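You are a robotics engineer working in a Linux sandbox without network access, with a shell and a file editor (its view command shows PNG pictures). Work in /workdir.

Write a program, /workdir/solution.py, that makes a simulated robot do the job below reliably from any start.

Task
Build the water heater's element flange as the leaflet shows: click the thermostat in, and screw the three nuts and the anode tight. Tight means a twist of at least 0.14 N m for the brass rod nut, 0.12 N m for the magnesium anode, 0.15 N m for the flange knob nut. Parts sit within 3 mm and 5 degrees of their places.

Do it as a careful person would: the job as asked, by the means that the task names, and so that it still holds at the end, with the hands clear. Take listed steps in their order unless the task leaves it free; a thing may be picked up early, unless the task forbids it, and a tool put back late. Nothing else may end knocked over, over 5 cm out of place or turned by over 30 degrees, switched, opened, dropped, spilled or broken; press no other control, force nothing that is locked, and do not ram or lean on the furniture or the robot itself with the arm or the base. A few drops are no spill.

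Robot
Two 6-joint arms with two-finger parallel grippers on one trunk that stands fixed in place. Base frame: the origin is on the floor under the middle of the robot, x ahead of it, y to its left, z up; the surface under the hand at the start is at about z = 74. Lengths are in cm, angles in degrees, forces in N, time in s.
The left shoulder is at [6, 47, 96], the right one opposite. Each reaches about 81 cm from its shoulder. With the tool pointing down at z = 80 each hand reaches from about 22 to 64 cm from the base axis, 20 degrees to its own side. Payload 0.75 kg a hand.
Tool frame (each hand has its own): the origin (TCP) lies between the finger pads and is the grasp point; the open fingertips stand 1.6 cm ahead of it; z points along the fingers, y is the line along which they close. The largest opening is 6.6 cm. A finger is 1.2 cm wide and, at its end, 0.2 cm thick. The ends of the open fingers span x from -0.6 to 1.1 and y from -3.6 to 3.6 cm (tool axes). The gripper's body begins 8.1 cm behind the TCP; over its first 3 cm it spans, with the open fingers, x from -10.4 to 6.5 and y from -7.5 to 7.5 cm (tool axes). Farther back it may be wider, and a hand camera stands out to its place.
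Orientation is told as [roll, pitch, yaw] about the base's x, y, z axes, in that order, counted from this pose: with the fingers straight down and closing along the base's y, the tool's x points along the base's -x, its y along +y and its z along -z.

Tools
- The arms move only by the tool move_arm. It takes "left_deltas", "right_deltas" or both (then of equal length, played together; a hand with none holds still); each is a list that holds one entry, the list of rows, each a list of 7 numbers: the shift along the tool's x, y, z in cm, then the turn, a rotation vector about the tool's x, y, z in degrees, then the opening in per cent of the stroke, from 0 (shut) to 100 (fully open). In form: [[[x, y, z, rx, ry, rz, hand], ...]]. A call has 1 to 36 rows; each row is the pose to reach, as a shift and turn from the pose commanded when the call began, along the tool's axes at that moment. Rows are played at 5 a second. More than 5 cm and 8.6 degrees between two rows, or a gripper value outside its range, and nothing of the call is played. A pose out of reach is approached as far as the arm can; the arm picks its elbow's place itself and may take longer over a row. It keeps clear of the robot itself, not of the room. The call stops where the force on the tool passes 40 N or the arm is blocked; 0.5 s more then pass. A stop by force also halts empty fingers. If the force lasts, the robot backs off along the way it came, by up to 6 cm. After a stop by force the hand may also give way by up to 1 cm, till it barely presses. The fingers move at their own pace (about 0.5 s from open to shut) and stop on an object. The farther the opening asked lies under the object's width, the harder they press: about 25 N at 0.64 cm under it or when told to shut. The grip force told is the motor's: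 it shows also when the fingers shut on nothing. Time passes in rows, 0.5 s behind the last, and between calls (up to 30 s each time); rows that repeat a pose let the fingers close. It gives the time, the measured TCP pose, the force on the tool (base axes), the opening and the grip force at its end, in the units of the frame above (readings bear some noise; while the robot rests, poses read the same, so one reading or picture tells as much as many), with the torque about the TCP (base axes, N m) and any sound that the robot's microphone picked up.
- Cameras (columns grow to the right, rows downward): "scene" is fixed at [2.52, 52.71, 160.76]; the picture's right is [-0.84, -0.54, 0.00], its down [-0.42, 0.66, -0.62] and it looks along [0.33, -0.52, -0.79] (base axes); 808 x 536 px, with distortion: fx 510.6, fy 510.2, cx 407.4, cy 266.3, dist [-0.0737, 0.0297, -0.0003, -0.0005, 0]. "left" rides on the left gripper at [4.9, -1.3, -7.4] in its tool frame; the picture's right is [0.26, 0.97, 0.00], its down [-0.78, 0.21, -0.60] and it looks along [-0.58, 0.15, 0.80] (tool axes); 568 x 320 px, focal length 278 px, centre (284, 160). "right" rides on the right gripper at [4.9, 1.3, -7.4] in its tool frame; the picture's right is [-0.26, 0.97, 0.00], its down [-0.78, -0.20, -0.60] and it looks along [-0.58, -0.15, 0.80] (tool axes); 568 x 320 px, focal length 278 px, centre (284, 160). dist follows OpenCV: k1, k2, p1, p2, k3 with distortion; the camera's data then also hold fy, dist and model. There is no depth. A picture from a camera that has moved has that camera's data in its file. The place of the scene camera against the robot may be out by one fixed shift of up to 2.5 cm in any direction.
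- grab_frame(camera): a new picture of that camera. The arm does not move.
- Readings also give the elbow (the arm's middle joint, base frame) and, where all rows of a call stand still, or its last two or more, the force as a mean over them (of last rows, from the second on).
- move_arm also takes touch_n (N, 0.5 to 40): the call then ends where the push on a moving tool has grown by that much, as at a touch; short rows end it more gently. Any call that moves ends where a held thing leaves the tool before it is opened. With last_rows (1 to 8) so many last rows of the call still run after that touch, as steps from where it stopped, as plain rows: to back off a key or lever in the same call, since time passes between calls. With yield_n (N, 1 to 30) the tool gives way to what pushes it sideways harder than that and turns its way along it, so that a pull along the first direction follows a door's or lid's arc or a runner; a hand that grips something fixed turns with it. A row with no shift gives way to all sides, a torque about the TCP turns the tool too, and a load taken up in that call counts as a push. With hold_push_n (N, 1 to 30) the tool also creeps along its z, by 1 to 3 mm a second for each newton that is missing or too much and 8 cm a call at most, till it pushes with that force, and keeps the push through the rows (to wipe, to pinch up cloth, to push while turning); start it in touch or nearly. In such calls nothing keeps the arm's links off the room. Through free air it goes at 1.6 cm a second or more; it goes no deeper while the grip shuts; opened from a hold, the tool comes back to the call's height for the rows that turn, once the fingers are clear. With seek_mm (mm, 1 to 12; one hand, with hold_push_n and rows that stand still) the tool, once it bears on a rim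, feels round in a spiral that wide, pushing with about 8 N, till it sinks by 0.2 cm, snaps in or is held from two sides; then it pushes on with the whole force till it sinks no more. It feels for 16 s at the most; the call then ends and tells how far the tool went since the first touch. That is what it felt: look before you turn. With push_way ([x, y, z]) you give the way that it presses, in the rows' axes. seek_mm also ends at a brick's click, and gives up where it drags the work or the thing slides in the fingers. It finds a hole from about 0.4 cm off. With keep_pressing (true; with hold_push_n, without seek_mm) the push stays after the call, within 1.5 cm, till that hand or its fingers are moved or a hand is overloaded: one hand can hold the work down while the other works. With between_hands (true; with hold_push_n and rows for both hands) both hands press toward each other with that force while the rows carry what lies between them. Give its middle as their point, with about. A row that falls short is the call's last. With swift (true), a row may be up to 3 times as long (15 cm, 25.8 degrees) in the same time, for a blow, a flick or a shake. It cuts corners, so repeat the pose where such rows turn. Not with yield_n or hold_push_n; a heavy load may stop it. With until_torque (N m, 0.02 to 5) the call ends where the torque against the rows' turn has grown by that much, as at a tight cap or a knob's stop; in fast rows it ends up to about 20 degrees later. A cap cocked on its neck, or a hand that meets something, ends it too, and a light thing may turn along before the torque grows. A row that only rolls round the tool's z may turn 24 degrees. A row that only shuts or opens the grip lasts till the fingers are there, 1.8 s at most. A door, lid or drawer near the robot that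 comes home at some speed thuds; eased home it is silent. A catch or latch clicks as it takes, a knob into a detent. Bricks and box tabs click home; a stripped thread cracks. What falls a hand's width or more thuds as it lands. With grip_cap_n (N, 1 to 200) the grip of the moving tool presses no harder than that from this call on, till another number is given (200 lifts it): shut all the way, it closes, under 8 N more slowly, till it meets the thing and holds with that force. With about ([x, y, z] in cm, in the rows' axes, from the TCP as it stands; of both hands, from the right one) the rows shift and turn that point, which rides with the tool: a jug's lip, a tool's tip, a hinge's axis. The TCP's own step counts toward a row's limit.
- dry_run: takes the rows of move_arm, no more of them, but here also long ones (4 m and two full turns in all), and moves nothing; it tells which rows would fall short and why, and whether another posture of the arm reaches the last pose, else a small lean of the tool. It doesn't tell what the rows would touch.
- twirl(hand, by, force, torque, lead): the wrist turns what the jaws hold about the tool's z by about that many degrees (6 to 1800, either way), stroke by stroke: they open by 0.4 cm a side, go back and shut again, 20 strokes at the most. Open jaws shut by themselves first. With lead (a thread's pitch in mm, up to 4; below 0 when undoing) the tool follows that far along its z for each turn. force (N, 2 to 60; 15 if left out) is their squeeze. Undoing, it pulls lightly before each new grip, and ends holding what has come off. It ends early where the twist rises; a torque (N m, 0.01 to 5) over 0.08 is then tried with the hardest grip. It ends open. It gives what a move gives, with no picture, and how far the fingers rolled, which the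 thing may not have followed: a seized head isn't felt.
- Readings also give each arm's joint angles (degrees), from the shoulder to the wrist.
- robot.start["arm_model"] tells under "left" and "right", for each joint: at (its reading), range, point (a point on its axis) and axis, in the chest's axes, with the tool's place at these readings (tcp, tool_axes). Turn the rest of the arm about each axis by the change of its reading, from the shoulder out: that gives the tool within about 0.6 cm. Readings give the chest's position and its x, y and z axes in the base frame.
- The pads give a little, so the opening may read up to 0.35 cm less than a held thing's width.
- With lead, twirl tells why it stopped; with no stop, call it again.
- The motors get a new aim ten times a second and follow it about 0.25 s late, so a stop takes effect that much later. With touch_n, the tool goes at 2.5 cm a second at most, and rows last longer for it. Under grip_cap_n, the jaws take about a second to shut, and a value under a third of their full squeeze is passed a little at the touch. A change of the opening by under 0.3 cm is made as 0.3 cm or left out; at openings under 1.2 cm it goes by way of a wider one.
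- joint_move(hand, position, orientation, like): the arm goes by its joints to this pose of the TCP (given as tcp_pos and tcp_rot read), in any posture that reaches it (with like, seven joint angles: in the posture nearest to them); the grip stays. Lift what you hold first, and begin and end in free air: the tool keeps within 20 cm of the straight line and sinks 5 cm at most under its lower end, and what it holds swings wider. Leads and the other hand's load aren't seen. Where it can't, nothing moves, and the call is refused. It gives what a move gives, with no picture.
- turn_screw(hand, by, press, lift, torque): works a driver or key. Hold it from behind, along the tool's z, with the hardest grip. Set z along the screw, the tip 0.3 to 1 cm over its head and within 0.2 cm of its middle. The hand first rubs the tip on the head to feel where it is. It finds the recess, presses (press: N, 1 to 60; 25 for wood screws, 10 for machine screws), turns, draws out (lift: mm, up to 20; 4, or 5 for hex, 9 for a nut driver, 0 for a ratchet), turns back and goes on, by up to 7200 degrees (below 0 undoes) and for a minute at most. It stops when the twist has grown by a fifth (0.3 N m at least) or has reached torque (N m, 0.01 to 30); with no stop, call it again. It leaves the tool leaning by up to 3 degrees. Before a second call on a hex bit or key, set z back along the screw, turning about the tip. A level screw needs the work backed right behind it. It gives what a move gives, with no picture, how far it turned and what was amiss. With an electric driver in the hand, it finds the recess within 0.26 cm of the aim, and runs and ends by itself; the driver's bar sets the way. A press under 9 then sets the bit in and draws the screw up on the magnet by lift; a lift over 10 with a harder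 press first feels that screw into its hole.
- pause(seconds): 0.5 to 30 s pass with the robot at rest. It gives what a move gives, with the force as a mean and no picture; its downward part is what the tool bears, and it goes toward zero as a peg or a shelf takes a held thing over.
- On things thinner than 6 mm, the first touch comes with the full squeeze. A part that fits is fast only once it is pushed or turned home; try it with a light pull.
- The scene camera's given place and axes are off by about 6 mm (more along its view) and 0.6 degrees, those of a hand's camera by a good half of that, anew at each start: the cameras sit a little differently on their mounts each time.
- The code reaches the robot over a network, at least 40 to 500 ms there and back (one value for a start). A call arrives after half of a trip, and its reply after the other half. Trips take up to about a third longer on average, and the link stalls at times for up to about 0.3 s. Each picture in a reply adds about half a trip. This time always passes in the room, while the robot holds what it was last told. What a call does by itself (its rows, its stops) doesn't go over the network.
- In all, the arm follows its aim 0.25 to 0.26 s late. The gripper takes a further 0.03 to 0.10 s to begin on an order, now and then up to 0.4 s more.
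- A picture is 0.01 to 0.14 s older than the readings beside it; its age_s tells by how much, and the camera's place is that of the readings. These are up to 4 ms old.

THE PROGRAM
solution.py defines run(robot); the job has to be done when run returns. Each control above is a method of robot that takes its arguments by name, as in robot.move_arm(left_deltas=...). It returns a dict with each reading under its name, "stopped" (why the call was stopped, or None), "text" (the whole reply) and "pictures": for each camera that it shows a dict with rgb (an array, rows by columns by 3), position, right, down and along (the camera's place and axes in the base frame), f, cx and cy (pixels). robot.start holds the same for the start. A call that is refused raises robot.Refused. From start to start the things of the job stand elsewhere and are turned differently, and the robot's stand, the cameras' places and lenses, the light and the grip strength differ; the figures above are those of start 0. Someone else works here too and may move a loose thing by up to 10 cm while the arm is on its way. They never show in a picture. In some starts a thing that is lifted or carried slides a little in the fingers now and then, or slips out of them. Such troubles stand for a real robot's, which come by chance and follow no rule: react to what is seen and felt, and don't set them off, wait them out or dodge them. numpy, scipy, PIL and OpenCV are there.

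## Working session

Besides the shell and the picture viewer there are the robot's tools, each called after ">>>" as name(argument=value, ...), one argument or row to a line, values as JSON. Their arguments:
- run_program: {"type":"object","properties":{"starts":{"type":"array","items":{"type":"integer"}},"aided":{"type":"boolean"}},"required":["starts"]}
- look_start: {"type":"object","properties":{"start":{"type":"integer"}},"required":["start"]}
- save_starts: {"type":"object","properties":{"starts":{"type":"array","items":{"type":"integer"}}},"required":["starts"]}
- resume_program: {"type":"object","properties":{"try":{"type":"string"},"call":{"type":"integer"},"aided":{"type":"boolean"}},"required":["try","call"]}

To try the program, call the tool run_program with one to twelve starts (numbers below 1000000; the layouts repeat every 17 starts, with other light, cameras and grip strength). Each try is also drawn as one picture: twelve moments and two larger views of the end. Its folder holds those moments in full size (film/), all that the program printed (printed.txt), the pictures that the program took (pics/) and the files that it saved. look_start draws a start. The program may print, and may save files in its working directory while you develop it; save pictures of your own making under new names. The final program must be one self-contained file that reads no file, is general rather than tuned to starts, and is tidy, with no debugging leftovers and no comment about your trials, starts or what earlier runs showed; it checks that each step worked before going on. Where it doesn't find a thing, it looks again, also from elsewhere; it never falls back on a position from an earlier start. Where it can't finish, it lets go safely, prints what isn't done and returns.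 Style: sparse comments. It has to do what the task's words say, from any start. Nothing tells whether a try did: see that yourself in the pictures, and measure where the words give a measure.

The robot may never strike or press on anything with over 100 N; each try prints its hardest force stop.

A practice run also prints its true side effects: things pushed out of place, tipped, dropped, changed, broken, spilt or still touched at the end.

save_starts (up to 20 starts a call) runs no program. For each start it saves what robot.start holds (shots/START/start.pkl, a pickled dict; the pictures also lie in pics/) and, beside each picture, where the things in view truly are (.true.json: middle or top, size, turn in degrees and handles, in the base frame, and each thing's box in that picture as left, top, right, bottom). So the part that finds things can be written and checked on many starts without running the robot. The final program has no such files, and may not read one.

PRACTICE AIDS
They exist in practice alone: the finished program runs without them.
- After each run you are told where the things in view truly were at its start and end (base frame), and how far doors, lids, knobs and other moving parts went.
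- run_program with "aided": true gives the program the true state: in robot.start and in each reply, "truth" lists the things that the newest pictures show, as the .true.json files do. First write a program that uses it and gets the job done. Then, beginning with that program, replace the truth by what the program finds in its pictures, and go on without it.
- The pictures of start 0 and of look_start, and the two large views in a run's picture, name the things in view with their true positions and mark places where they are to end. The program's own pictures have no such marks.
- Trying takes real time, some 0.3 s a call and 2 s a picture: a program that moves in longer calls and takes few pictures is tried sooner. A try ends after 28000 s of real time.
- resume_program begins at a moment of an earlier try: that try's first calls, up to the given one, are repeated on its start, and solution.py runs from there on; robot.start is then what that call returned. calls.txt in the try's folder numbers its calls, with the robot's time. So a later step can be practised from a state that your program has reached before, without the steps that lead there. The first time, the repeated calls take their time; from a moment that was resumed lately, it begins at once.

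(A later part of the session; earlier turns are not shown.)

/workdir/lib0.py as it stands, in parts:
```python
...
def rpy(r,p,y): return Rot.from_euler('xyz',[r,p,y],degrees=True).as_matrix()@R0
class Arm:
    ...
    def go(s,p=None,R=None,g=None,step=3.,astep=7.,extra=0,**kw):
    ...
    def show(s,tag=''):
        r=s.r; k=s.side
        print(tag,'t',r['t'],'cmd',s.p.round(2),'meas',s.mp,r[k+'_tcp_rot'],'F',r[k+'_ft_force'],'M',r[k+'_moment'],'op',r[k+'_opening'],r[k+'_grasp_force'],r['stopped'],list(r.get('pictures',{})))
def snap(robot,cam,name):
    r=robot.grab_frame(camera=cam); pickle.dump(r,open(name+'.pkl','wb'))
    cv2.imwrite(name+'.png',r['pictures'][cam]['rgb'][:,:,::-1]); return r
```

```bash
cd /workdir; ls -R runs/002_start1; head -c 3500 runs/002_start1/printed.txt; cat runs/002_start1/calls.txt | cut -c1-300
```

```text
runs/002_start1:
calls.txt
film
film.png
leaf0.pkl
leaf0.png
leaf1.pkl
leaf1.png
leaf2.pkl
leaf2.png
leaf3.pkl
leaf3.png
leaf4.pkl
leaf4.png
leaf5.pkl
leaf5.png
leaf6.pkl
leaf6.png
leaf7.pkl
leaf7.png
pics
printed.txt
solution.py

runs/002_start1/film:
00_0s.png
01_0s.png
02_6s.png
03_6s.png
04_6s.png
05_12s.png
06_12s.png
07_17s.png
08_17s.png
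09_17s.png
10_17s.png
11_17s.png

runs/002_start1/pics:
000_left.json
000_left.png
000_right.json
000_right.png
000_scene.json
000_scene.png
005_left.json
005_left.png
007_left.json
007_left.png
009_left.json
009_left.png
011_left.json
011_left.png
014_left.json
014_left.png
016_left.json
016_left.png
018_left.json
018_left.png
021_left.json
021_left.png
 t 2.4 cmd [ 32. -30. 106.] meas [ 32.11 -29.65 105.91] [-0.3, 0.7, 0.2] F [4.3, 2.9, 1.3] M [0.07, -0.07, 0.01] op 6.59 0.0 None []
t: 2.4
left_tcp_pos: [44.54, 32.16, 99.49]
left_tcp_rot: [0.2, 0.9, -0.1]
left_ft_force: [-1.9, -0.3, -0.1]
left_moment: [0.06, -0.08, 0.03]
left_opening: 6.59
left_grasp_force: 0.0
left_joint angles: [20.9, 11.9, 0.0, 87.1, 0.2, 82.0, 20.8]
left_elbow: [17.2, 42.69, 124.1]
right_tcp_pos: [32.11, -29.65, 105.91]
right_tcp_rot: [-0.3, 0.7, 0.2]
right_ft_force: [4.3, 2.9, 1.3]
right_moment: [0.07, -0.07, 0.01]
right_opening: 6.59
right_grasp_force: 0.0
right_joint angles: [33.5, -8.2, 0.0, 99.5, 0.1, 89.5, 33.3]
right_elbow: [7.3, -46.11, 126.47]
right joints allow a turn about the tool's z of: [140.0, -200.0]
chest position: [-0.0, -0.02, 95.99]
chest axes: [[1.0, 0.0, 0.0], [0.0, 1.0, 0.0], [0.0, 0.0, 1.0]]
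head pan, tilt: [-6.0, 50.1]
 t 6.2 cmd [70. 23. 97.] meas [67.52 24.01 96.65] [-0.3, -24.8, -8.1] F [4.9, -2.1, -1.0] M [0.0, 0.12, -0.01] op 6.59 0.2 None []
 t 7.4 cmd [70. 13. 97.] meas [67.63 23.68 96.89] [-0.4, -25.5, -8.6] F [3.0, -0.9, -0.9] M [-0.04, -0.1, 0.0] op 6.59 0.0 None []
 t 8.7 cmd [70.  3. 97.] meas [67.39 23.43 97.76] [-0.5, -25.9, -8.6] F [-4.8, 1.9, -0.9] M [-0.06, -0.09, 0.02] op 6.59 0.0 None []
 t 9.9 cmd [70. -7. 97.] meas [67.29 23.18 97.62] [-0.4, -25.7, -8.6] F [-1.8, 0.6, 1.3] M [-0.03, 0.07, 0.0] op 6.59 0.0 None []
 t 11.7 cmd [66. -5. 90.] meas [62.79 24.86 90.43] [0.1, -21.0, -9.2] F [6.6, -3.3, -0.8] M [0.01, -0.02, -0.03] op 6.59 0.1 None []
 t 13.4 cmd [66.  3. 90.] meas [62.51 33.17 90.15] [-0.4, -20.0, -8.3] F [8.3, -2.5, -0.9] M [0.03, 0.11, 0.03] op 6.59 0.0 None []
 t 15.2 cmd [66. 13. 90.] meas [62.39 43.07 90.09] [-0.8, -20.1, -8.2] F [8.7, -0.9, -1.2] M [0.01, 0.15, 0.05] op 6.59 0.0 None []
 t 17.1 cmd [66. 23. 90.] meas [61.87 53.04 90.58] [-1.2, -20.5, -8.0] F [-3.9, -0.7, -1.8] M [0.04, -0.08, 0.0] op 6.59 0.1 None []
taken
dict_keys(['stopped', 'text', 'taken', 'truth', 'pictures'])
[{'name': 'ceramic element block', 'centre': [58.8, 32.4, 76.2], 'size': [4.6, 4.6, 2.6], 'yaw': 56.0, 'tilt': 0, 'foot_top_z': [74.9, 77.5]}, {'name': 'ceramic element block', 'centre': [26.9, 4.3, 76.0], 'size': [4.6, 4.6, 2.6], 'yaw': -36.0, 'tilt': 24, 'foot_top_z': [73.6, 78.5]}, {'name': 'ceramic element block', 'centre': [46.4, 40.6, 76.2], 'size': [4.6, 4.6, 2.6], 'yaw': -153.0, 'tilt': 0, 'foot_top_z': [74.9, 77.5]}, {'name': 'ceramic element block', 'centre': [56.7, 21.3, 76.2], 'size': [4.6, 4.6, 2.6], 'yaw': 71.0, 'tilt': 0, 'foot_top_z': [74.9, 77.5]}, {'name': 'ceramic element block', 'centre': [47.6, 30.1, 76.2], 'size': [4.6,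 4.6, 2.6], 'yaw': 47.0, 'tilt': 0, 'foot_top_z': [74.9, 77.5]}, {'name': 'sheathed flange', 'centre': [50.5, -19.0, 82.7], 'size': [16.3, 16.3, 15.6], 'yaw': -90.0, 'tilt': 0, 'foot_top_z': [74.9, 90.4]}, {'name': 'flange gasket', 'centre': [30.6, -22.9, 75.5], 'size': [11.2, 11.2, 1.2], 'yaw': 142.0, 'tilt': 0, 'foot_top_z': [74.9, 76.1]}, {'name': 'stem thermostat', 'centre': [39.5, 36.5, 81.1], 'size': [2.6, 2.0, 12.5], 'yaw': -90.0, 'tilt': 0, 'foot_top_z': [74.9, 87.4]}, {'name': 'brass rod nut', 'centre': [61.0, 3.4, 75.6], 'size': [2.5, 2.5, 1.4], 'yaw': -76.0, 'tilt': 0, 'foot_top_z': [74.9, 76.3]}, {'name': 'flange knob nut', 'centre': [28.5, 16.1, 76.1], 'size': [2.6, 2.6, 2.4], 'yaw': 110.0, 'tilt': 0, 'foot_top_z': [74.9, 77.3]}, {'name': 'flange knob nut', 'centre': [32.3, -39.8, 76.1], 'size': [2.6, 2.6, 2.4], 'yaw': 64.0, 1 2.4 s move_arm
2 3.8 s move_arm
3 6.2 s move_arm
4 6.4 s grab_frame
5 7.4 s move_arm
6 7.6 s grab_frame
7 8.7 s move_arm
8 8.9 s grab_frame
9 9.9 s move_arm
10 10.2 s grab_frame
11 11.7 s move_arm
12 11.9 s grab_frame
13 13.4 s move_arm
14 13.6 s grab_frame
15 15.2 s move_arm
16 15.4 s grab_frame
17 17.1 s move_arm
18 17.3 s grab_frame
```

View /workdir/runs/002_start1/film.png

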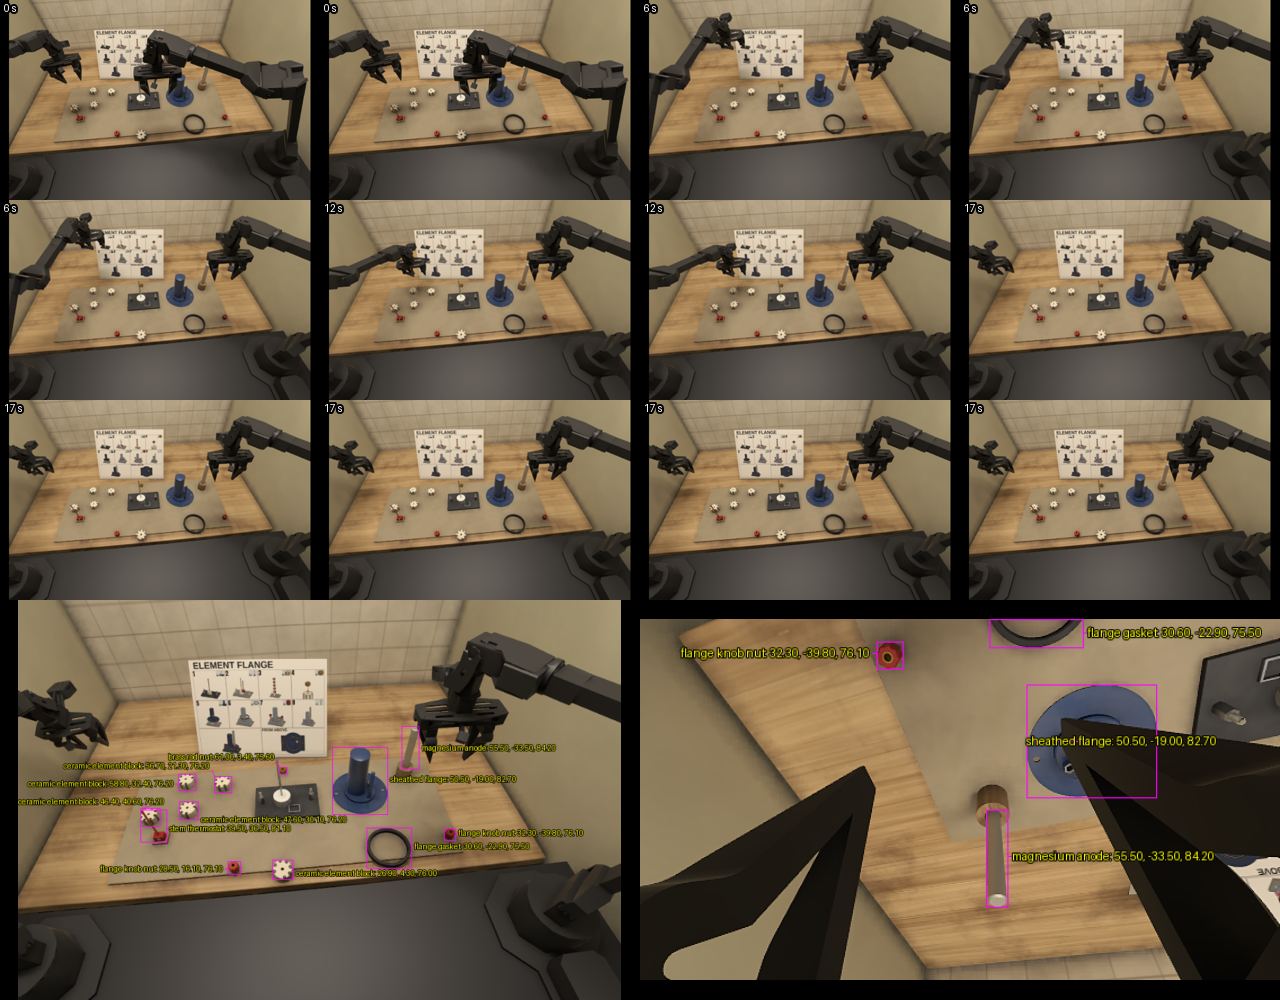

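```bash
cd /workdir; python3 -c "
import pickle,numpy as np,json
for s in range(17):
    d=pickle.load(open(f'shots/{s}/start.pkl','rb')); m=d['arm_model']
    P=np.array(m['left']['point']); 
    car=[t for t in json.load(open(f'shots/{s}/pics/000_scene.true.json'))['things'] if t['name']=='element carrier'][0]['centre']
    print(s,m['left']['point'][1],m['right']['point'][1],np.linalg.norm(P[3]-P[1]).round(2),np.linalg.norm(P[5]-P[3]).round(2),np.linalg.norm(np.array(m['left']['tcp'])-P[5]).round(2),car, np.hypot(car[0]-6,car[1]-47).round(1),np.hypot(car[0]-6,car[1]+47).round(1))
"
python3 -c "
import cv2,numpy as np
ims=[cv2.imread(f'/workdir/runs/002_start1/leaf{k}.png')[::-1,::-1] for k in (0,3,4,5)]
cv2.imwrite('/workdir/tmp/a.png',np.vstack([np.hstack(ims[:2]),np.hstack(ims[2:])]))"
```

```text
0 [6.0, 47.0, 0.0] [6.0, -47.0, 0.0] 30.59 30.01 19.97 [43.5, 2.5, 83.8] 58.2 62.1
1 [6.0, 47.0, 0.0] [6.0, -47.0, 0.0] 30.58 30.0 19.97 [48.5, 2.5, 83.8] 61.5 65.2
2 [6.0, 47.0, 0.0] [6.0, -47.0, 0.0] 30.59 30.0 19.97 [43.5, 2.5, 83.8] 58.2 62.1
3 [6.0, 47.0, 0.0] [6.0, -47.0, 0.0] 30.59 29.99 19.98 [53.5, 2.5, 83.8] 65.1 68.6
4 [6.0, 47.0, 0.0] [6.0, -47.0, 0.0] 30.58 30.0 19.97 [53.5, -2.5, 83.8] 68.6 65.1
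5 [6.0, 47.0, 0.0] [6.0, -47.0, 0.0] 30.59 30.0 19.97 [48.5, 2.5, 83.8] 61.5 65.2
6 [6.0, 47.0, 0.0] [6.0, -47.0, 0.0] 30.58 30.0 19.97 [43.5, 2.5, 83.8] 58.2 62.1
7 [6.0, 47.0, 0.0] [6.0, -47.0, 0.0] 30.59 30.01 19.97 [48.5, 2.5, 83.8] 61.5 65.2
8 [6.0, 47.0, 0.0] [6.0, -47.0, 0.0] 30.59 30.01 19.97 [48.5, -2.5, 83.8] 65.2 61.5
9 [6.0, 47.0, 0.0] [6.0, -47.0, 0.0] 30.58 30.0 19.97 [43.5, 2.5, 83.8] 58.2 62.1
10 [6.0, 47.0, 0.0] [6.0, -47.0, 0.0] 30.58 29.99 19.97 [48.5, 2.5, 83.8] 61.5 65.2
11 [6.0, 47.0, 0.0] [6.0, -47.0, 0.0] 30.59 30.01 19.97 [53.5, 2.5, 83.8] 65.1 68.6
12 [6.0, 47.0, 0.0] [6.0, -47.0, 0.0] 30.58 29.99 19.97 [48.5, 2.5, 83.8] 61.5 65.2
13 [6.0, 47.0, 0.0] [6.0, -47.0, 0.0] 30.59 30.0 19.97 [43.5, 2.5, 83.8] 58.2 62.1
14 [6.0, 47.0, 0.0] [6.0, -47.0, 0.0] 30.59 30.0 19.97 [48.5, 2.5, 83.8] 61.5 65.2
15 [6.0, 47.0, 0.0] [6.0, -47.0, 0.0] 30.59 30.0 19.98 [48.5, 2.5, 83.8] 61.5 65.2
16 [6.0, 47.0, 0.0] [6.0, -47.0, 0.0] 30.59 30.0 19.97 [48.5, -2.5, 83.8] 65.2 61.5
```

View /workdir/tmp/a.png

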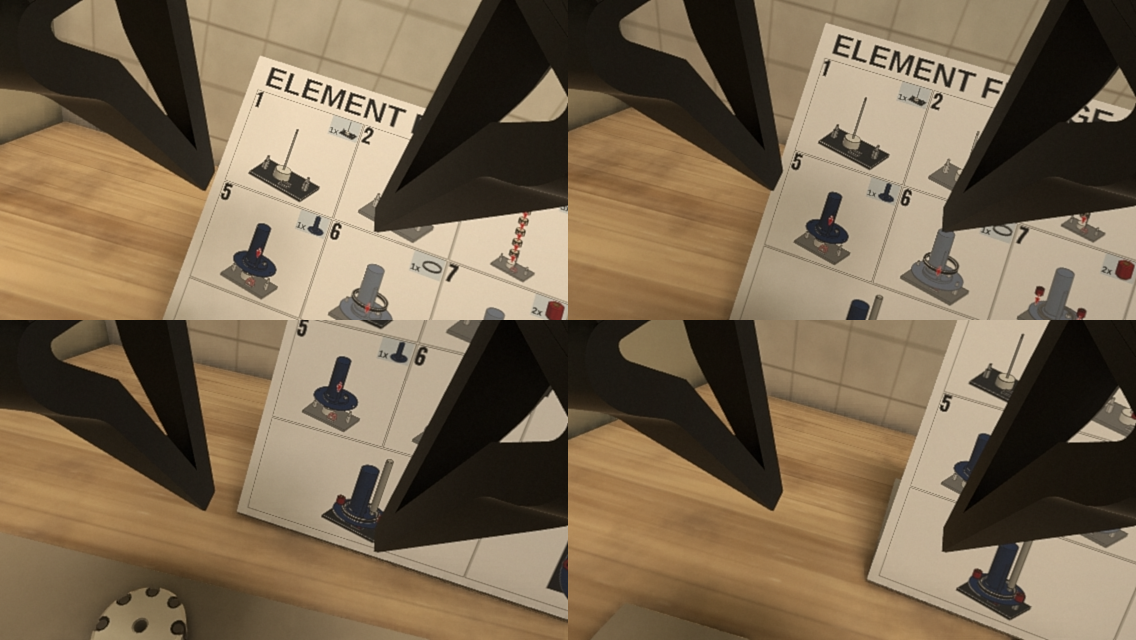

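```bash
cd /workdir; cat >> lib0.py <<'EOF'
SH={'left':np.array([6,47,96.]),'right':np.array([6,-47,96.])}
CAMP={'left':np.array([4.9,-1.3,-7.4]),'right':np.array([4.9,1.3,-7.4])}
def wdist(side,p,R): return np.linalg.norm(np.array(p)-19.97*R[:,2]-SH[side])
def tilt(az,al,roll=0):
    return rpy(0,-al,az)@Rot.from_euler('z',roll,degrees=True).as_matrix()
def view(side,target,az,al,dist,ray=(-0.70,0.12,0.70)):
    R=tilt(az,al); ray=np.array(ray)*[1,1 if side=='left' else -1,1]; ray/=np.linalg.norm(ray)
    p=np.array(target)-R@(ray*dist+CAMP[side]); 
    return p,R
EOF
cat > exp1.py <<'EOF'
def run(robot):
    L=Arm(robot,'left'); Rr=Arm(robot,'right')
    Rr.go([32,-30,106]); L.go([42,22,104])
    k=0
    def face(y,z): return [61.5+(z-74)*0.58+(y+2)*0.035,y,z]
    for A,pts,az in [(L,[(13,93),(3,93),(3,86),(13,86),(8,79)],-25),(Rr,[(-17,93),(-7,93),(-7,86),(-17,86),(-12,79)],25)]:
        if A is Rr: A.go([42,-22,104])
        for y,z in pts:
            p,R=view(A.side,face(y,z),az,25 if z>80 else 10,15,ray=(-0.6,0.12,0.78))
            if z<80: p,R=view(A.side,face(y,z),az,15,17,ray=(-0.6,0.12,0.78))
            print(p,wdist(A.side,p,R))
            if wdist(A.side,p,R)>59: 
                p,R=view(A.side,face(y,z),az*1.6,35,16,ray=(-0.6,0.12,0.78)); print(' ->',p,wdist(A.side,p,R))
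                if wdist(A.side,p,R)>59.5: continue
            if A is Rr and z<90: continue
            A.go(p,R); A.show(); snap(robot,A.side,f'leaf{k}'); k+=1
        A.go(A.p+[0,0,10]); A.go([35,30 if A is L else -30,104],tilt(0,0))
EOF
cat lib0.py exp1.py > solution.py; python3 - <<'EOF'
exec(open('/workdir/lib0.py').read())
def face(y,z): return [61.5+(z-74)*0.58+(y+2)*0.035,y,z]
for side,pts,az in [('left',[(13,93),(3,93),(3,86),(13,86),(8,79)],-25),('right',[(-17,93),(-7,93),(-7,86),(-17,86),(-12,79)],25)]:
    for y,z in pts:
        p,R=view(side,face(y,z),az,25,15,ray=(-0.6,0.12,0.78)); print(side,y,z,p.round(1),wdist(side,p,R).round(1),(p+R@CAMP[side]).round(1))
        p,R=view(side,face(y,z),az*1.6,40,16,ray=(-0.6,0.12,0.78)); print(side,y,z,p.round(1),wdist(side,p,R).round(1),(p+R@CAMP[side]).round(1))
EOF
```

```text
left 13 93 [67.7 14.9 95.2] 63.5 [60.3 16.9 99.9]
left 13 93 [67.3 17.  93.9] 57.4 [59.9 21.5 96.4]
left 3 93 [67.4  4.9 95.2] 68.3 [60.   6.9 99.9]
left 3 93 [66.9  7.  93.9] 61.6 [59.6 11.5 96.4]
left 3 86 [63.3  4.9 88.2] 63.7 [55.9  6.9 92.9]
left 3 86 [62.9  7.  86.9] 57.1 [55.5 11.5 89.4]
left 13 86 [63.6 14.9 88.2] 58.5 [56.2 16.9 92.9]
left 13 86 [63.2 17.  86.9] 52.5 [55.9 21.5 89.4]
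left 8 79 [59.4  9.9 81.2] 56.8 [52.  11.9 85.9]
left 8 79 [59.  12.  79.9] 50.8 [51.6 16.5 82.4]
right -17 93 [ 66.7 -18.9  95.2] 60.9 [ 59.3 -20.9  99.9]
right -17 93 [ 66.2 -21.   93.9] 55.0 [ 58.9 -25.5  96.4]
right -7 93 [67.  -8.9 95.2] 65.9 [ 59.6 -10.9  99.9]
right -7 93 [ 66.6 -11.   93.9] 59.3 [ 59.2 -15.5  96.4]
right -7 86 [62.9 -8.9 88.2] 61.1 [ 55.5 -10.9  92.9]
right -7 86 [ 62.5 -11.   86.9] 54.7 [ 55.2 -15.5  89.4]
right -17 86 [ 62.6 -18.9  88.2] 55.7 [ 55.2 -20.9  92.9]
right -17 86 [ 62.2 -21.   86.9] 50.0 [ 54.8 -25.5  89.4]
right -12 79 [ 58.7 -13.9  81.2] 54.0 [ 51.3 -15.9  85.9]
right -12 79 [ 58.3 -16.   79.9] 48.2 [ 50.9 -20.5  82.4]
```

```bash
cd /workdir; cat > exp1.py <<'EOF'
def run(robot):
    L=Arm(robot,'left'); Rr=Arm(robot,'right')
    Rr.go([32,-30,106]); L.go([42,22,104])
    k=0
    def face(y,z): return [61.5+(z-74)*0.58+(y+2)*0.035,y,z]
    for A,pts,az in [(L,[(12,93,40,16),(2,93,50,16),(2,86,35,17),(12,86,35,16),(8,79,25,16)],-40),(Rr,[(-17,93,40,16),(-7,93,42,16),(-7,86,28,19),(-17,86,25,19),(-12,79,12,22)],40)]:
        if A is Rr: A.go([45,-22,106],tilt(40,30))
        for y,z,al,d in pts:
            p,R=view(A.side,face(y,z),az if z>80 or A is L else 20,al,d,ray=(-0.6,0.12,0.78))
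            print(p,wdist(A.side,p,R))
            if wdist(A.side,p,R)>59.7: continue
            A.go(p,R); A.show(); snap(robot,A.side,f'leaf{k}'); k+=1
        A.go(A.p+[-5,0,12]); A.go([35,30 if A is L else -30,104],tilt(0,0))
EOF
cat lib0.py exp1.py > solution.py
```

```text
(no output)
```

>>> run_program(
  starts=[6],
  aided=true,
)

```text
start 6: the program ran to its end; ended at 31 s after 27 calls; force stops 0; side effects: none; picture: runs/003_start6/film.png
truly, at the start (base frame, cm): ceramic element block middle [24.4, 22.1, 76.2], turned 90.0 degrees; ceramic element block middle [25.9, 40.1, 76.2], turned 65.0 degrees; ceramic element block middle [32.6, 7.9, 76.2], turned -170.0 degrees; ceramic element block middle [48.8, 34.4, 76.2], turned 88.0 degrees; ceramic element block middle [39.9, 37.9, 76.2], turned 73.0 degrees; sheathed flange middle [45.5, -19.0, 82.7], turned -90.0 degrees; flange gasket middle [39.6, -37.0, 75.5], turned 143.0 degrees; stem thermostat middle [34.5, 36.5, 81.1], turned -90.0 degrees; brass rod nut middle [39.1, 31.6, 75.6], turned 173.0 degrees; flange knob nut middle [19.3, -2.8, 75.2], turned -92.0 degrees; flange knob nut middle [29.4, -4.7, 76.1], turned 131.0 degrees; magnesium anode middle [50.5, -33.5, 84.2], turned -90.0 degrees; element carrier middle [43.5, 2.5, 83.8], turned -90.0 degrees; heater flange work board middle [40.5, 2.5, 76.7], turned -90.0 degrees; element flange leaflet middle [70.9, -2.0, 87.3], turned -92.0 degrees
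truly, at the end (base frame, cm): ceramic element block middle [24.4, 22.1, 76.2], turned 90.0 degrees; ceramic element block middle [25.9, 40.1, 76.2], turned 65.0 degrees; ceramic element block middle [32.6, 7.9, 76.2], turned -170.0 degrees; ceramic element block middle [48.8, 34.4, 76.2], turned 88.0 degrees; ceramic element block middle [39.9, 37.9, 76.2], turned 73.0 degrees; sheathed flange middle [45.5, -19.0, 82.7], turned -90.0 degrees; flange gasket middle [39.6, -37.0, 75.5], turned 143.0 degrees; stem thermostat middle [34.5, 36.5, 81.1], turned -90.0 degrees; brass rod nut middle [39.1, 31.6, 75.6], turned 173.0 degrees; flange knob nut middle [19.3, -2.8, 75.2], turned -92.0 degrees; flange knob nut middle [29.4, -4.7, 76.1], turned 131.0 degrees; magnesium anode middle [50.5, -33.5, 84.2], turned -90.0 degrees; element carrier middle [43.5, 2.5, 83.8], turned -90.0 degrees; heater flange work board middle [40.5, 2.5, 76.7], turned -90.0 degrees
[67.23861149 16.01158046 93.89993498] 57.73797013740305
 t 6.1 cmd [67.24 16.01 93.9 ] meas [66.84 16.01 93.75] [-0.2, -39.4, -39.9] F [-4.9, 2.0, 0.3] M [0.09, 0.14, -0.03] op 6.6 0.1 None []
[66.8503626   6.04367509 92.67077184] 58.93159453528633
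 t 7.6 cmd [66.85  6.04 92.67] meas [66.47  6.02 92.5 ] [-0.4, -49.2, -39.9] F [-7.4, 4.7, 1.3] M [0.07, 0.14, 0.04] op 6.6 0.1 None []
[62.10580295  6.46007515 87.80393863] 58.37468448647296
 t 8.9 cmd [62.11  6.46 87.8 ] meas [62.08  6.39 87.49] [-0.1, -34.5, -40.0] F [-3.9, 3.3, 0.3] M [-0.1, -0.12, -0.05] op 6.6 0.1 None []
[63.25910024 15.94404238 87.5065775 ] 54.53424754982835
 t 10.4 cmd [63.26 15.94 87.51] meas [62.86 15.7  86.03] [-0.6, -33.3, -39.6] F [9.1, -4.6, -2.1] M [0.07, 0.08, -0.05] op 6.6 0.0 None []
[59.33974818 11.7085508  81.68093499] 55.70926731279977
 t 11.7 cmd [59.34 11.71 81.68] meas [58.95 11.5  81.88] [-0.5, -25.0, -40.1] F [-7.0, 4.8, 0.9] M [-0.1, -0.08, 0.0] op 6.6 0.0 None []
[ 66.22361149 -21.01158046  93.89993498] 55.027063190349914
 t 20.8 cmd [ 66.22 -21.01  93.9 ] meas [ 66.09 -20.98  93.71] [1.0, -39.6, 39.1] F [-8.1, -2.9, -1.3] M [-0.05, -0.12, 0.0] op 6.6 0.0 None []
[ 66.55281857 -11.02902779  93.65509956] 58.63149483231162
 t 22.3 cmd [ 66.55 -11.03  93.66] meas [ 66.28 -10.95  93.48] [0.6, -41.7, 39.7] F [-10.6, -4.1, -1.6] M [0.04, -0.09, -0.01] op 6.6 0.1 None []
[ 60.46373243 -12.25759216  89.56728284] 56.441248166586284
 t 23.7 cmd [ 60.46 -12.26  89.57] meas [ 60.58 -12.05  87.83] [0.7, -27.0, 39.7] F [10.3, 4.7, -2.4] M [0.07, -0.11, -0.07] op 6.6 0.1 None []
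[ 60.26658873 -22.1293305   90.05283183] 53.01677364935687
 t 25.3 cmd [ 60.27 -22.13  90.05] meas [ 60.21 -22.11  88.71] [1.2, -24.0, 39.4] F [7.5, 2.0, -1.9] M [-0.05, 0.07, -0.05] op 6.6 0.0 None []
[ 53.91305463 -14.23907086  86.94338285] 55.036579690616676
 t 26.8 cmd [ 53.91 -14.24  86.94] meas [ 53.76 -14.27  86.97] [0.7, -11.9, 20.1] F [-6.5, -4.4, 0.5] M [0.11, -0.11, 0.01] op 6.6 0.0 None []
```

```bash
cd /workdir; cat > mont.py <<'EOF'
import sys,cv2,numpy as np
# mont.py out cols scale flip files...
out,cols,sc,flip=sys.argv[1],int(sys.argv[2]),float(sys.argv[3]),int(sys.argv[4])
ims=[]
for f in sys.argv[5:]:
    im=cv2.imread(f)
    if flip: im=im[::-1,::-1]
    im=cv2.resize(im,None,fx=sc,fy=sc,interpolation=cv2.INTER_CUBIC if sc>1 else cv2.INTER_AREA)
    cv2.putText(im,f.split('/')[-1][:-4],(4,14),0,0.5,(0,255,0),1); ims.append(im)
h=max(i.shape[0] for i in ims); w=max(i.shape[1] for i in ims)
ims=[cv2.copyMakeBorder(i,0,h-i.shape[0],0,w-i.shape[1],0) for i in ims]
while len(ims)%cols: ims.append(ims[0]*0)
cv2.imwrite(out,np.vstack([np.hstack(ims[i:i+cols]) for i in range(0,len(ims),cols)]))
EOF
python3 mont.py tmp/a.png 2 1.3 1 runs/003_start6/leaf{0,1,2,4,5,6,7,9}.png
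```

```text
(no output)
```

View /workdir/tmp/a.png

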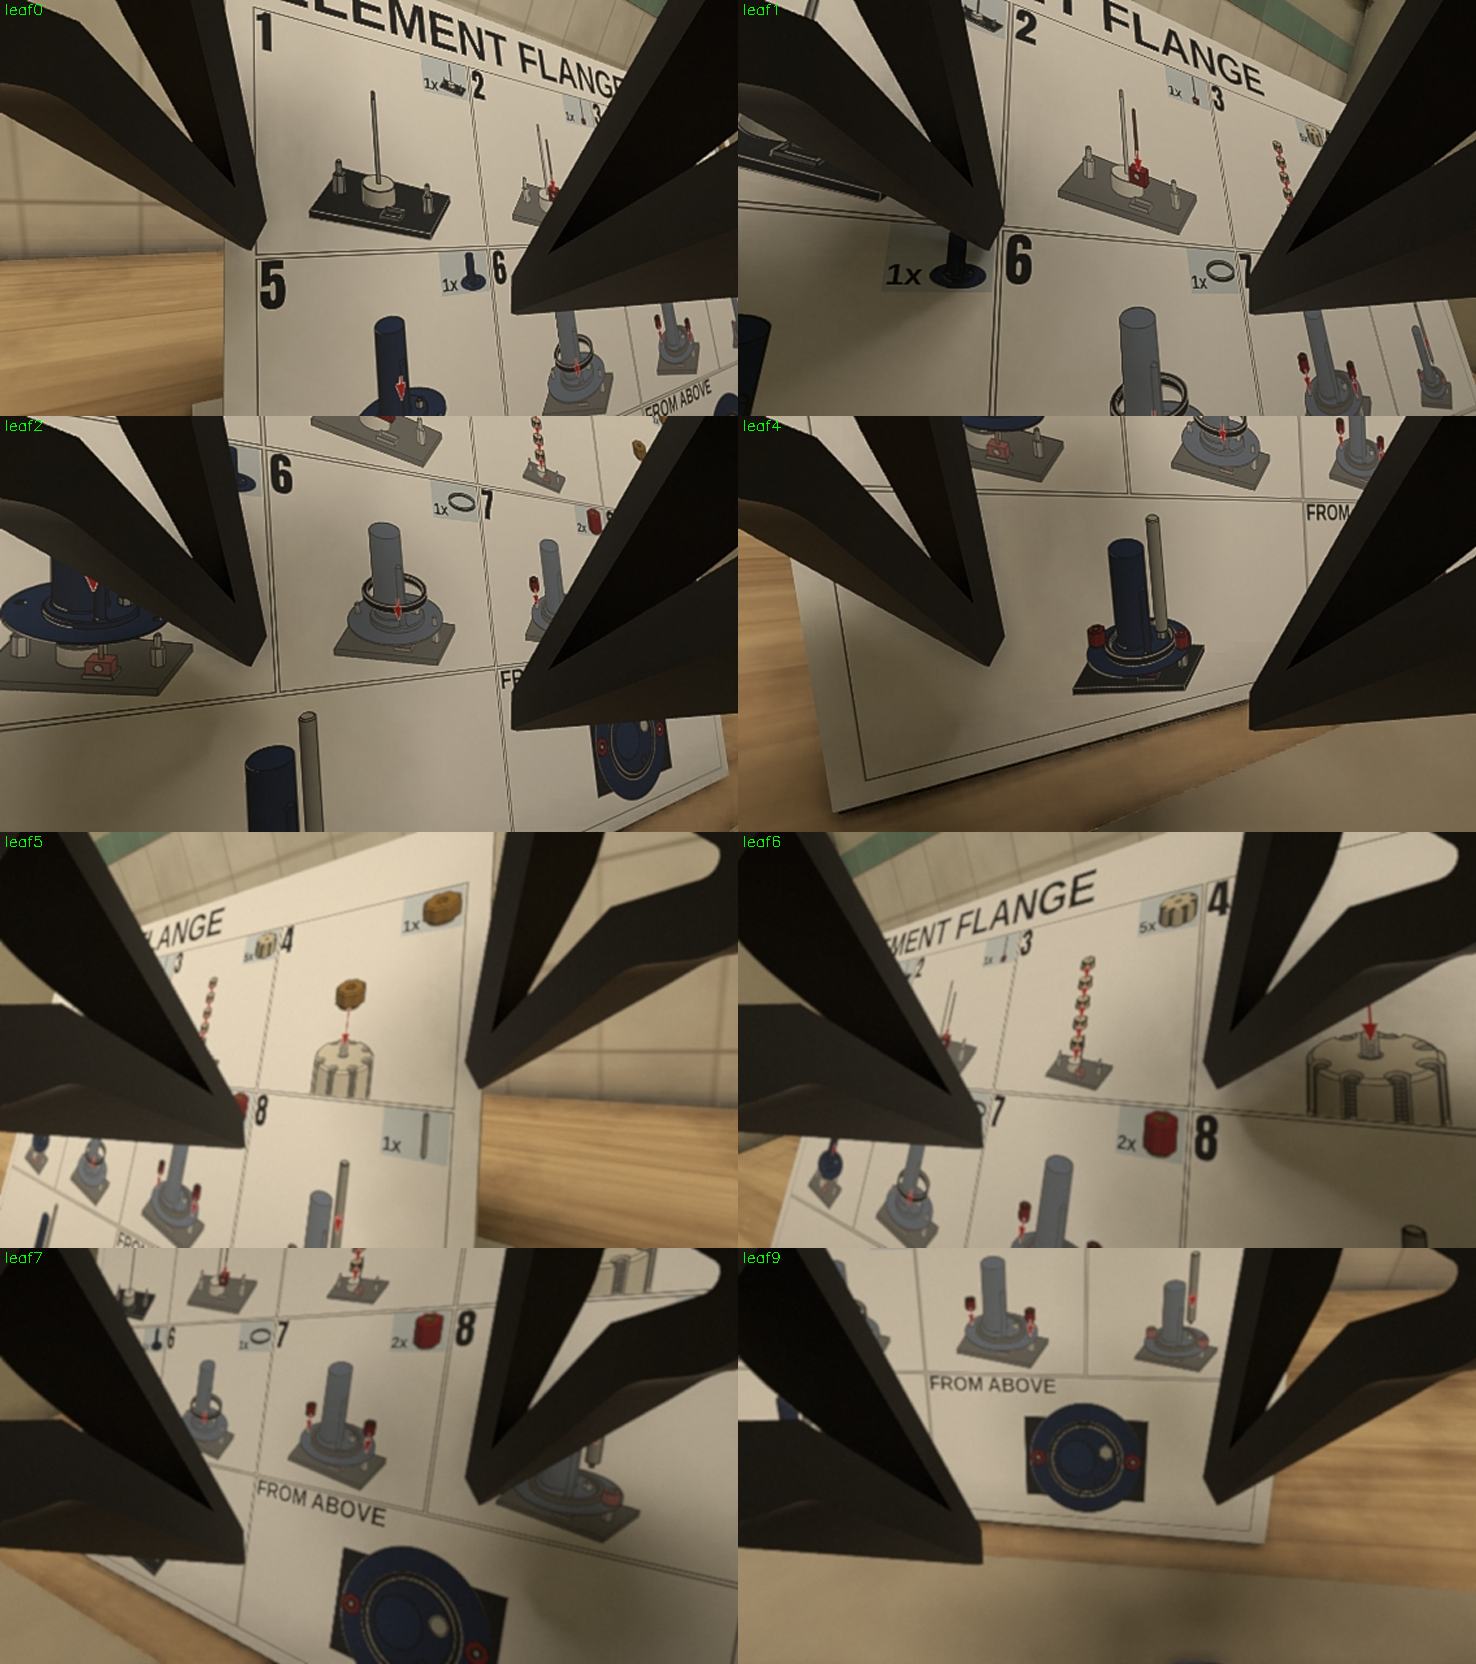

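```bash
cd /workdir
cat > exp1.py <<'EOF'
def run(robot):
    L=Arm(robot,'left'); Rr=Arm(robot,'right')
    Rr.go([32,-30,106]); L.go([36,18,104])
    def shot(A,name,t,az,al,d,ray=(-0.6,0.12,0.78),via=None):
        p,R=view(A.side,t,az,al,d,ray)
        print(name,p.round(1),wdist(A.side,p,R).round(1))
        if wdist(A.side,p,R)>59.7: return
        if via: A.go([A.p[0],A.p[1],max(via,A.p[2])]); A.go([p[0],p[1],max(via,p[2])],R)
        A.go(p,R); A.show(); snap(robot,A.side,name)
    C=np.array([43.5,2.5,0])
    shot(L,'car0',C+[0,0,80],-45,0,26)
    shot(L,'car1',C+[0,0,81],-45,40,24)
    shot(L,'car2',C+[-2,0,77],0,25,17,via=96)
    shot(L,'car3',C+[0,6,78],-70,35,15,via=96)
    shot(L,'car4',C+[0,0,92],-45,45,14,via=98)
    shot(L,'blk0',[32.6,7.9,76.5],-30,0,13,via=98)
    shot(L,'blk1',[32.6,7.9,76.5],-30,30,14)
    shot(L,'nut0',[39.1,31.6,76],-90,-20,13.5,via=98)
    shot(L,'nut1',[39.1,31.6,76],90,25,13.5,via=98)
    shot(L,'th0',[34.5,36.5,80],45,25,19)
    shot(L,'th1',[34.5,36.5,76],0,15,16,via=96)
    shot(L,'th2',[34.5,36.5,76],85,25,15,via=96)
    L.go(L.p+[0,0,18]); L.go([35,30,104],tilt(0,0))
    F=np.array([45.5,-19,0])
    shot(Rr,'fl0',F+[0,0,78],0,-25,28)
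    shot(Rr,'fl1',F+[0,0,81],0,30,25)
    shot(Rr,'fl2',F+[0,0,81],60,25,25,via=100)
    shot(Rr,'fl3',F+[0,-3,77],90,-10,21,via=100)
    shot(Rr,'an0',[50.5,-33.5,84],20,35,24,via=100)
    shot(Rr,'ga0',[39.6,-37,75.5],0,10,17)
    shot(Rr,'kn0',[29.4,-4.7,76.5],45,-10,13,via=100)
    shot(Rr,'kn1',[29.4,-4.7,76.5],45,35,14)
    shot(Rr,'car5',C+[0,0,78],60,15,21,via=98)
EOF
cat lib0.py exp1.py > solution.py
```

```text
(no output)
```

>>> run_program(
  starts=[6],
  aided=true,
)

```text
start 6: the program ran to its end; ended at 105 s after 72 calls; force stops 0; side effects: none; picture: runs/004_start6/film.png
truly, at the start (base frame, cm): ceramic element block middle [24.4, 22.1, 76.2], turned 90.0 degrees; ceramic element block middle [25.9, 40.1, 76.2], turned 65.0 degrees; ceramic element block middle [32.6, 7.9, 76.2], turned -170.0 degrees; ceramic element block middle [48.8, 34.4, 76.2], turned 88.0 degrees; ceramic element block middle [39.9, 37.9, 76.2], turned 73.0 degrees; sheathed flange middle [45.5, -19.0, 82.7], turned -90.0 degrees; flange gasket middle [39.6, -37.0, 75.5], turned 143.0 degrees; stem thermostat middle [34.5, 36.5, 81.1], turned -90.0 degrees; brass rod nut middle [39.1, 31.6, 75.6], turned 173.0 degrees; flange knob nut middle [19.3, -2.8, 75.2], turned -92.0 degrees; flange knob nut middle [29.4, -4.7, 76.1], turned 131.0 degrees; magnesium anode middle [50.5, -33.5, 84.2], turned -90.0 degrees; element carrier middle [43.5, 2.5, 83.8], turned -90.0 degrees; heater flange work board middle [40.5, 2.5, 76.7], turned -90.0 degrees; element flange leaflet middle [70.9, -2.0, 87.3], turned -92.0 degrees
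truly, at the end (base frame, cm): ceramic element block middle [24.4, 22.1, 76.2], turned 90.0 degrees; ceramic element block middle [25.9, 40.1, 76.2], turned 65.0 degrees; ceramic element block middle [32.6, 7.9, 76.2], turned -170.0 degrees; ceramic element block middle [48.8, 34.4, 76.2], turned 88.0 degrees; ceramic element block middle [39.9, 37.9, 76.2], turned 73.0 degrees; sheathed flange middle [45.5, -19.0, 82.7], turned -90.0 degrees; flange gasket middle [39.6, -37.0, 75.5], turned 143.0 degrees; stem thermostat middle [34.5, 36.5, 81.1], turned -90.0 degrees; brass rod nut middle [39.1, 31.6, 75.6], turned 173.0 degrees; flange knob nut middle [19.3, -2.8, 75.2], turned -92.0 degrees; flange knob nut middle [29.4, -4.7, 76.1], turned 131.0 degrees; magnesium anode middle [50.5, -33.5, 84.2], turned -90.0 degrees; heater flange work board middle [40.5, 2.5, 76.7], turned -90.0 degrees; element carrier middle [43.5, 2.5, 83.8], turned -90.0 degrees; element flange leaflet middle [70.9, -2.0, 87.3], turned -92.0 degrees
op 6.6 0.1 None []
blk1 [28.2 10.  77.8] 34.7
 t 30.9 cmd [28.16 10.01 77.84] meas [28.38 10.17 78.13] [1.9, -27.2, -30.5] F [2.2, -3.9, -3.1] M [0.12, -0.06, 0.06] op 6.6 0.1 None []
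nut0 [38.8 33.6 80.1] 38.6
 t 37.6 cmd [38.77 33.57 80.15] meas [38.84 33.03 81.71] [-1.8, 21.0, -90.4] F [0.5, 0.4, 2.2] M [0.06, 0.1, 0.03] op 6.6 0.0 None []
nut1 [39.4 27.3 77.5] 43.7
 t 47.3 cmd [39.43 27.27 77.54] meas [39.76 26.9  78.81] [1.4, -26.2, 89.2] F [0.1, -1.8, 2.2] M [0.07, 0.11, 0.07] op 6.6 0.0 None []
th0 [28.7 29.3 84.1] 29.6
 t 49.5 cmd [28.72 29.31 84.05] meas [29.18 28.9  85.26] [2.8, -25.3, 44.5] F [1.9, -4.0, -2.6] M [0.1, 0.05, 0.07] op 6.6 0.0 None []
th1 [28.5 35.9 79.8] 20.9
 t 54.9 cmd [28.54 35.86 79.77] meas [28.85 35.8  81.61] [1.3, -13.9, -0.2] F [0.5, -0.4, 1.7] M [0.06, 0.08, 0.01] op 6.6 0.0 None []
th2 [34.5 30.8 78.2] 37.1
 t 61.9 cmd [34.52 30.83 78.22] meas [34.98 30.14 79.7 ] [1.6, -26.1, 84.2] F [0.7, -0.5, 1.0] M [0.06, 0.04, 0.09] op 6.6 0.1 None []
fl0 [ 40.8 -16.9  96.4] 55.8
 t 69.1 cmd [ 40.77 -16.91  96.35] meas [ 40.65 -17.11  96.27] [0.4, 25.0, 0.1] F [-5.9, -4.5, -1.4] M [0.02, -0.12, -0.01] op 6.6 0.0 None []
fl1 [ 30.5 -17.3  86.5] 34.0
 t 71.5 cmd [ 30.51 -17.27  86.51] meas [ 30.56 -17.16  86.42] [0.2, -29.9, -0.5] F [1.3, 3.9, -0.8] M [-0.1, 0.04, -0.09] op 6.6 0.1 None []
fl2 [ 36.8 -30.7  87.8] 29.7
 t 77.2 cmd [ 36.78 -30.66  87.8 ] meas [ 37.07 -30.42  88.14] [0.1, -26.0, 59.9] F [1.3, -0.5, 1.5] M [-0.03, 0.12, 0.12] op 6.6 0.1 None []
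fl3 [ 44.3 -28.1  87.3] 45.7
 t 82.5 cmd [ 44.26 -28.11  87.34] meas [ 44.54 -27.8   87.97] [-0.1, 9.0, 89.9] F [1.1, 1.2, 2.3] M [-0.02, 0.14, -0.05] op 6.6 0.0 None []
an0 [ 36.4 -36.9  87.9] 22.1
 t 89.2 cmd [ 36.35 -36.94  87.89] meas [ 36.45 -36.59  87.97] [1.0, -35.6, 19.5] F [1.3, -1.0, 2.7] M [-0.04, 0.12, 0.04] op 6.6 0.0 None []
ga0 [ 33.3 -36.2  80.4] 26.4
 t 90.9 cmd [ 33.26 -36.24  80.45] meas [ 33.06 -36.19  80.42] [0.6, -10.2, 0.1] F [-3.2, -2.4, 1.2] M [0.03, -0.1, 0.06] op 6.6 0.1 None []
kn0 [27.5 -6.2 79.8] 49.5
 t 97.8 cmd [27.49 -6.23 79.8 ] meas [27.43 -5.91 80.36] [0.0, 9.4, 45.0] F [0.1, 0.5, 1.4] M [-0.1, 0.01, 0.04] op 6.6 0.0 None []
kn1 [25.6 -8.  77.4] 33.1
 t 100.0 cmd [25.59 -7.96 77.41] meas [26.06 -7.62 77.3 ] [-0.6, -28.5, 44.7] F [1.5, 4.6, -3.1] M [-0.08, -0.08, -0.11] op 6.6 0.0 None []
car5 [37.5 -5.5 84.8] 47.7
 t 105.3 cmd [37.47 -5.46 84.79] meas [38.39 -4.55 84.74] [1.7, -9.8, 59.5] F [1.0, 0.6, 1.6] M [-0.1, 0.09, 0.01] op 6.6 0.1 None []
```

```bash
cd /workdir; ls runs/004_start6/*.png | xargs -n1 basename | tr '\n' ' '; python3 mont.py tmp/a.png 2 1.3 1 runs/004_start6/{car1,car2,car3,car4,car5,blk0,blk1,nut0}.png; python3 mont.py tmp/b.png 2 1.3 1 runs/004_start6/{th0,th1,th2,nut1,kn0,kn1}.png;  python3 mont.py tmp/c.png 2 1.3 1 runs/004_start6/{fl0,fl1,fl2,fl3,an0,ga0}.png
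```

```text
an0.png blk0.png blk1.png car0.png car1.png car2.png car3.png car4.png car5.png film.png fl0.png fl1.png fl2.png fl3.png ga0.png kn0.png kn1.png nut0.png nut1.png th0.png th1.png th2.png 
```

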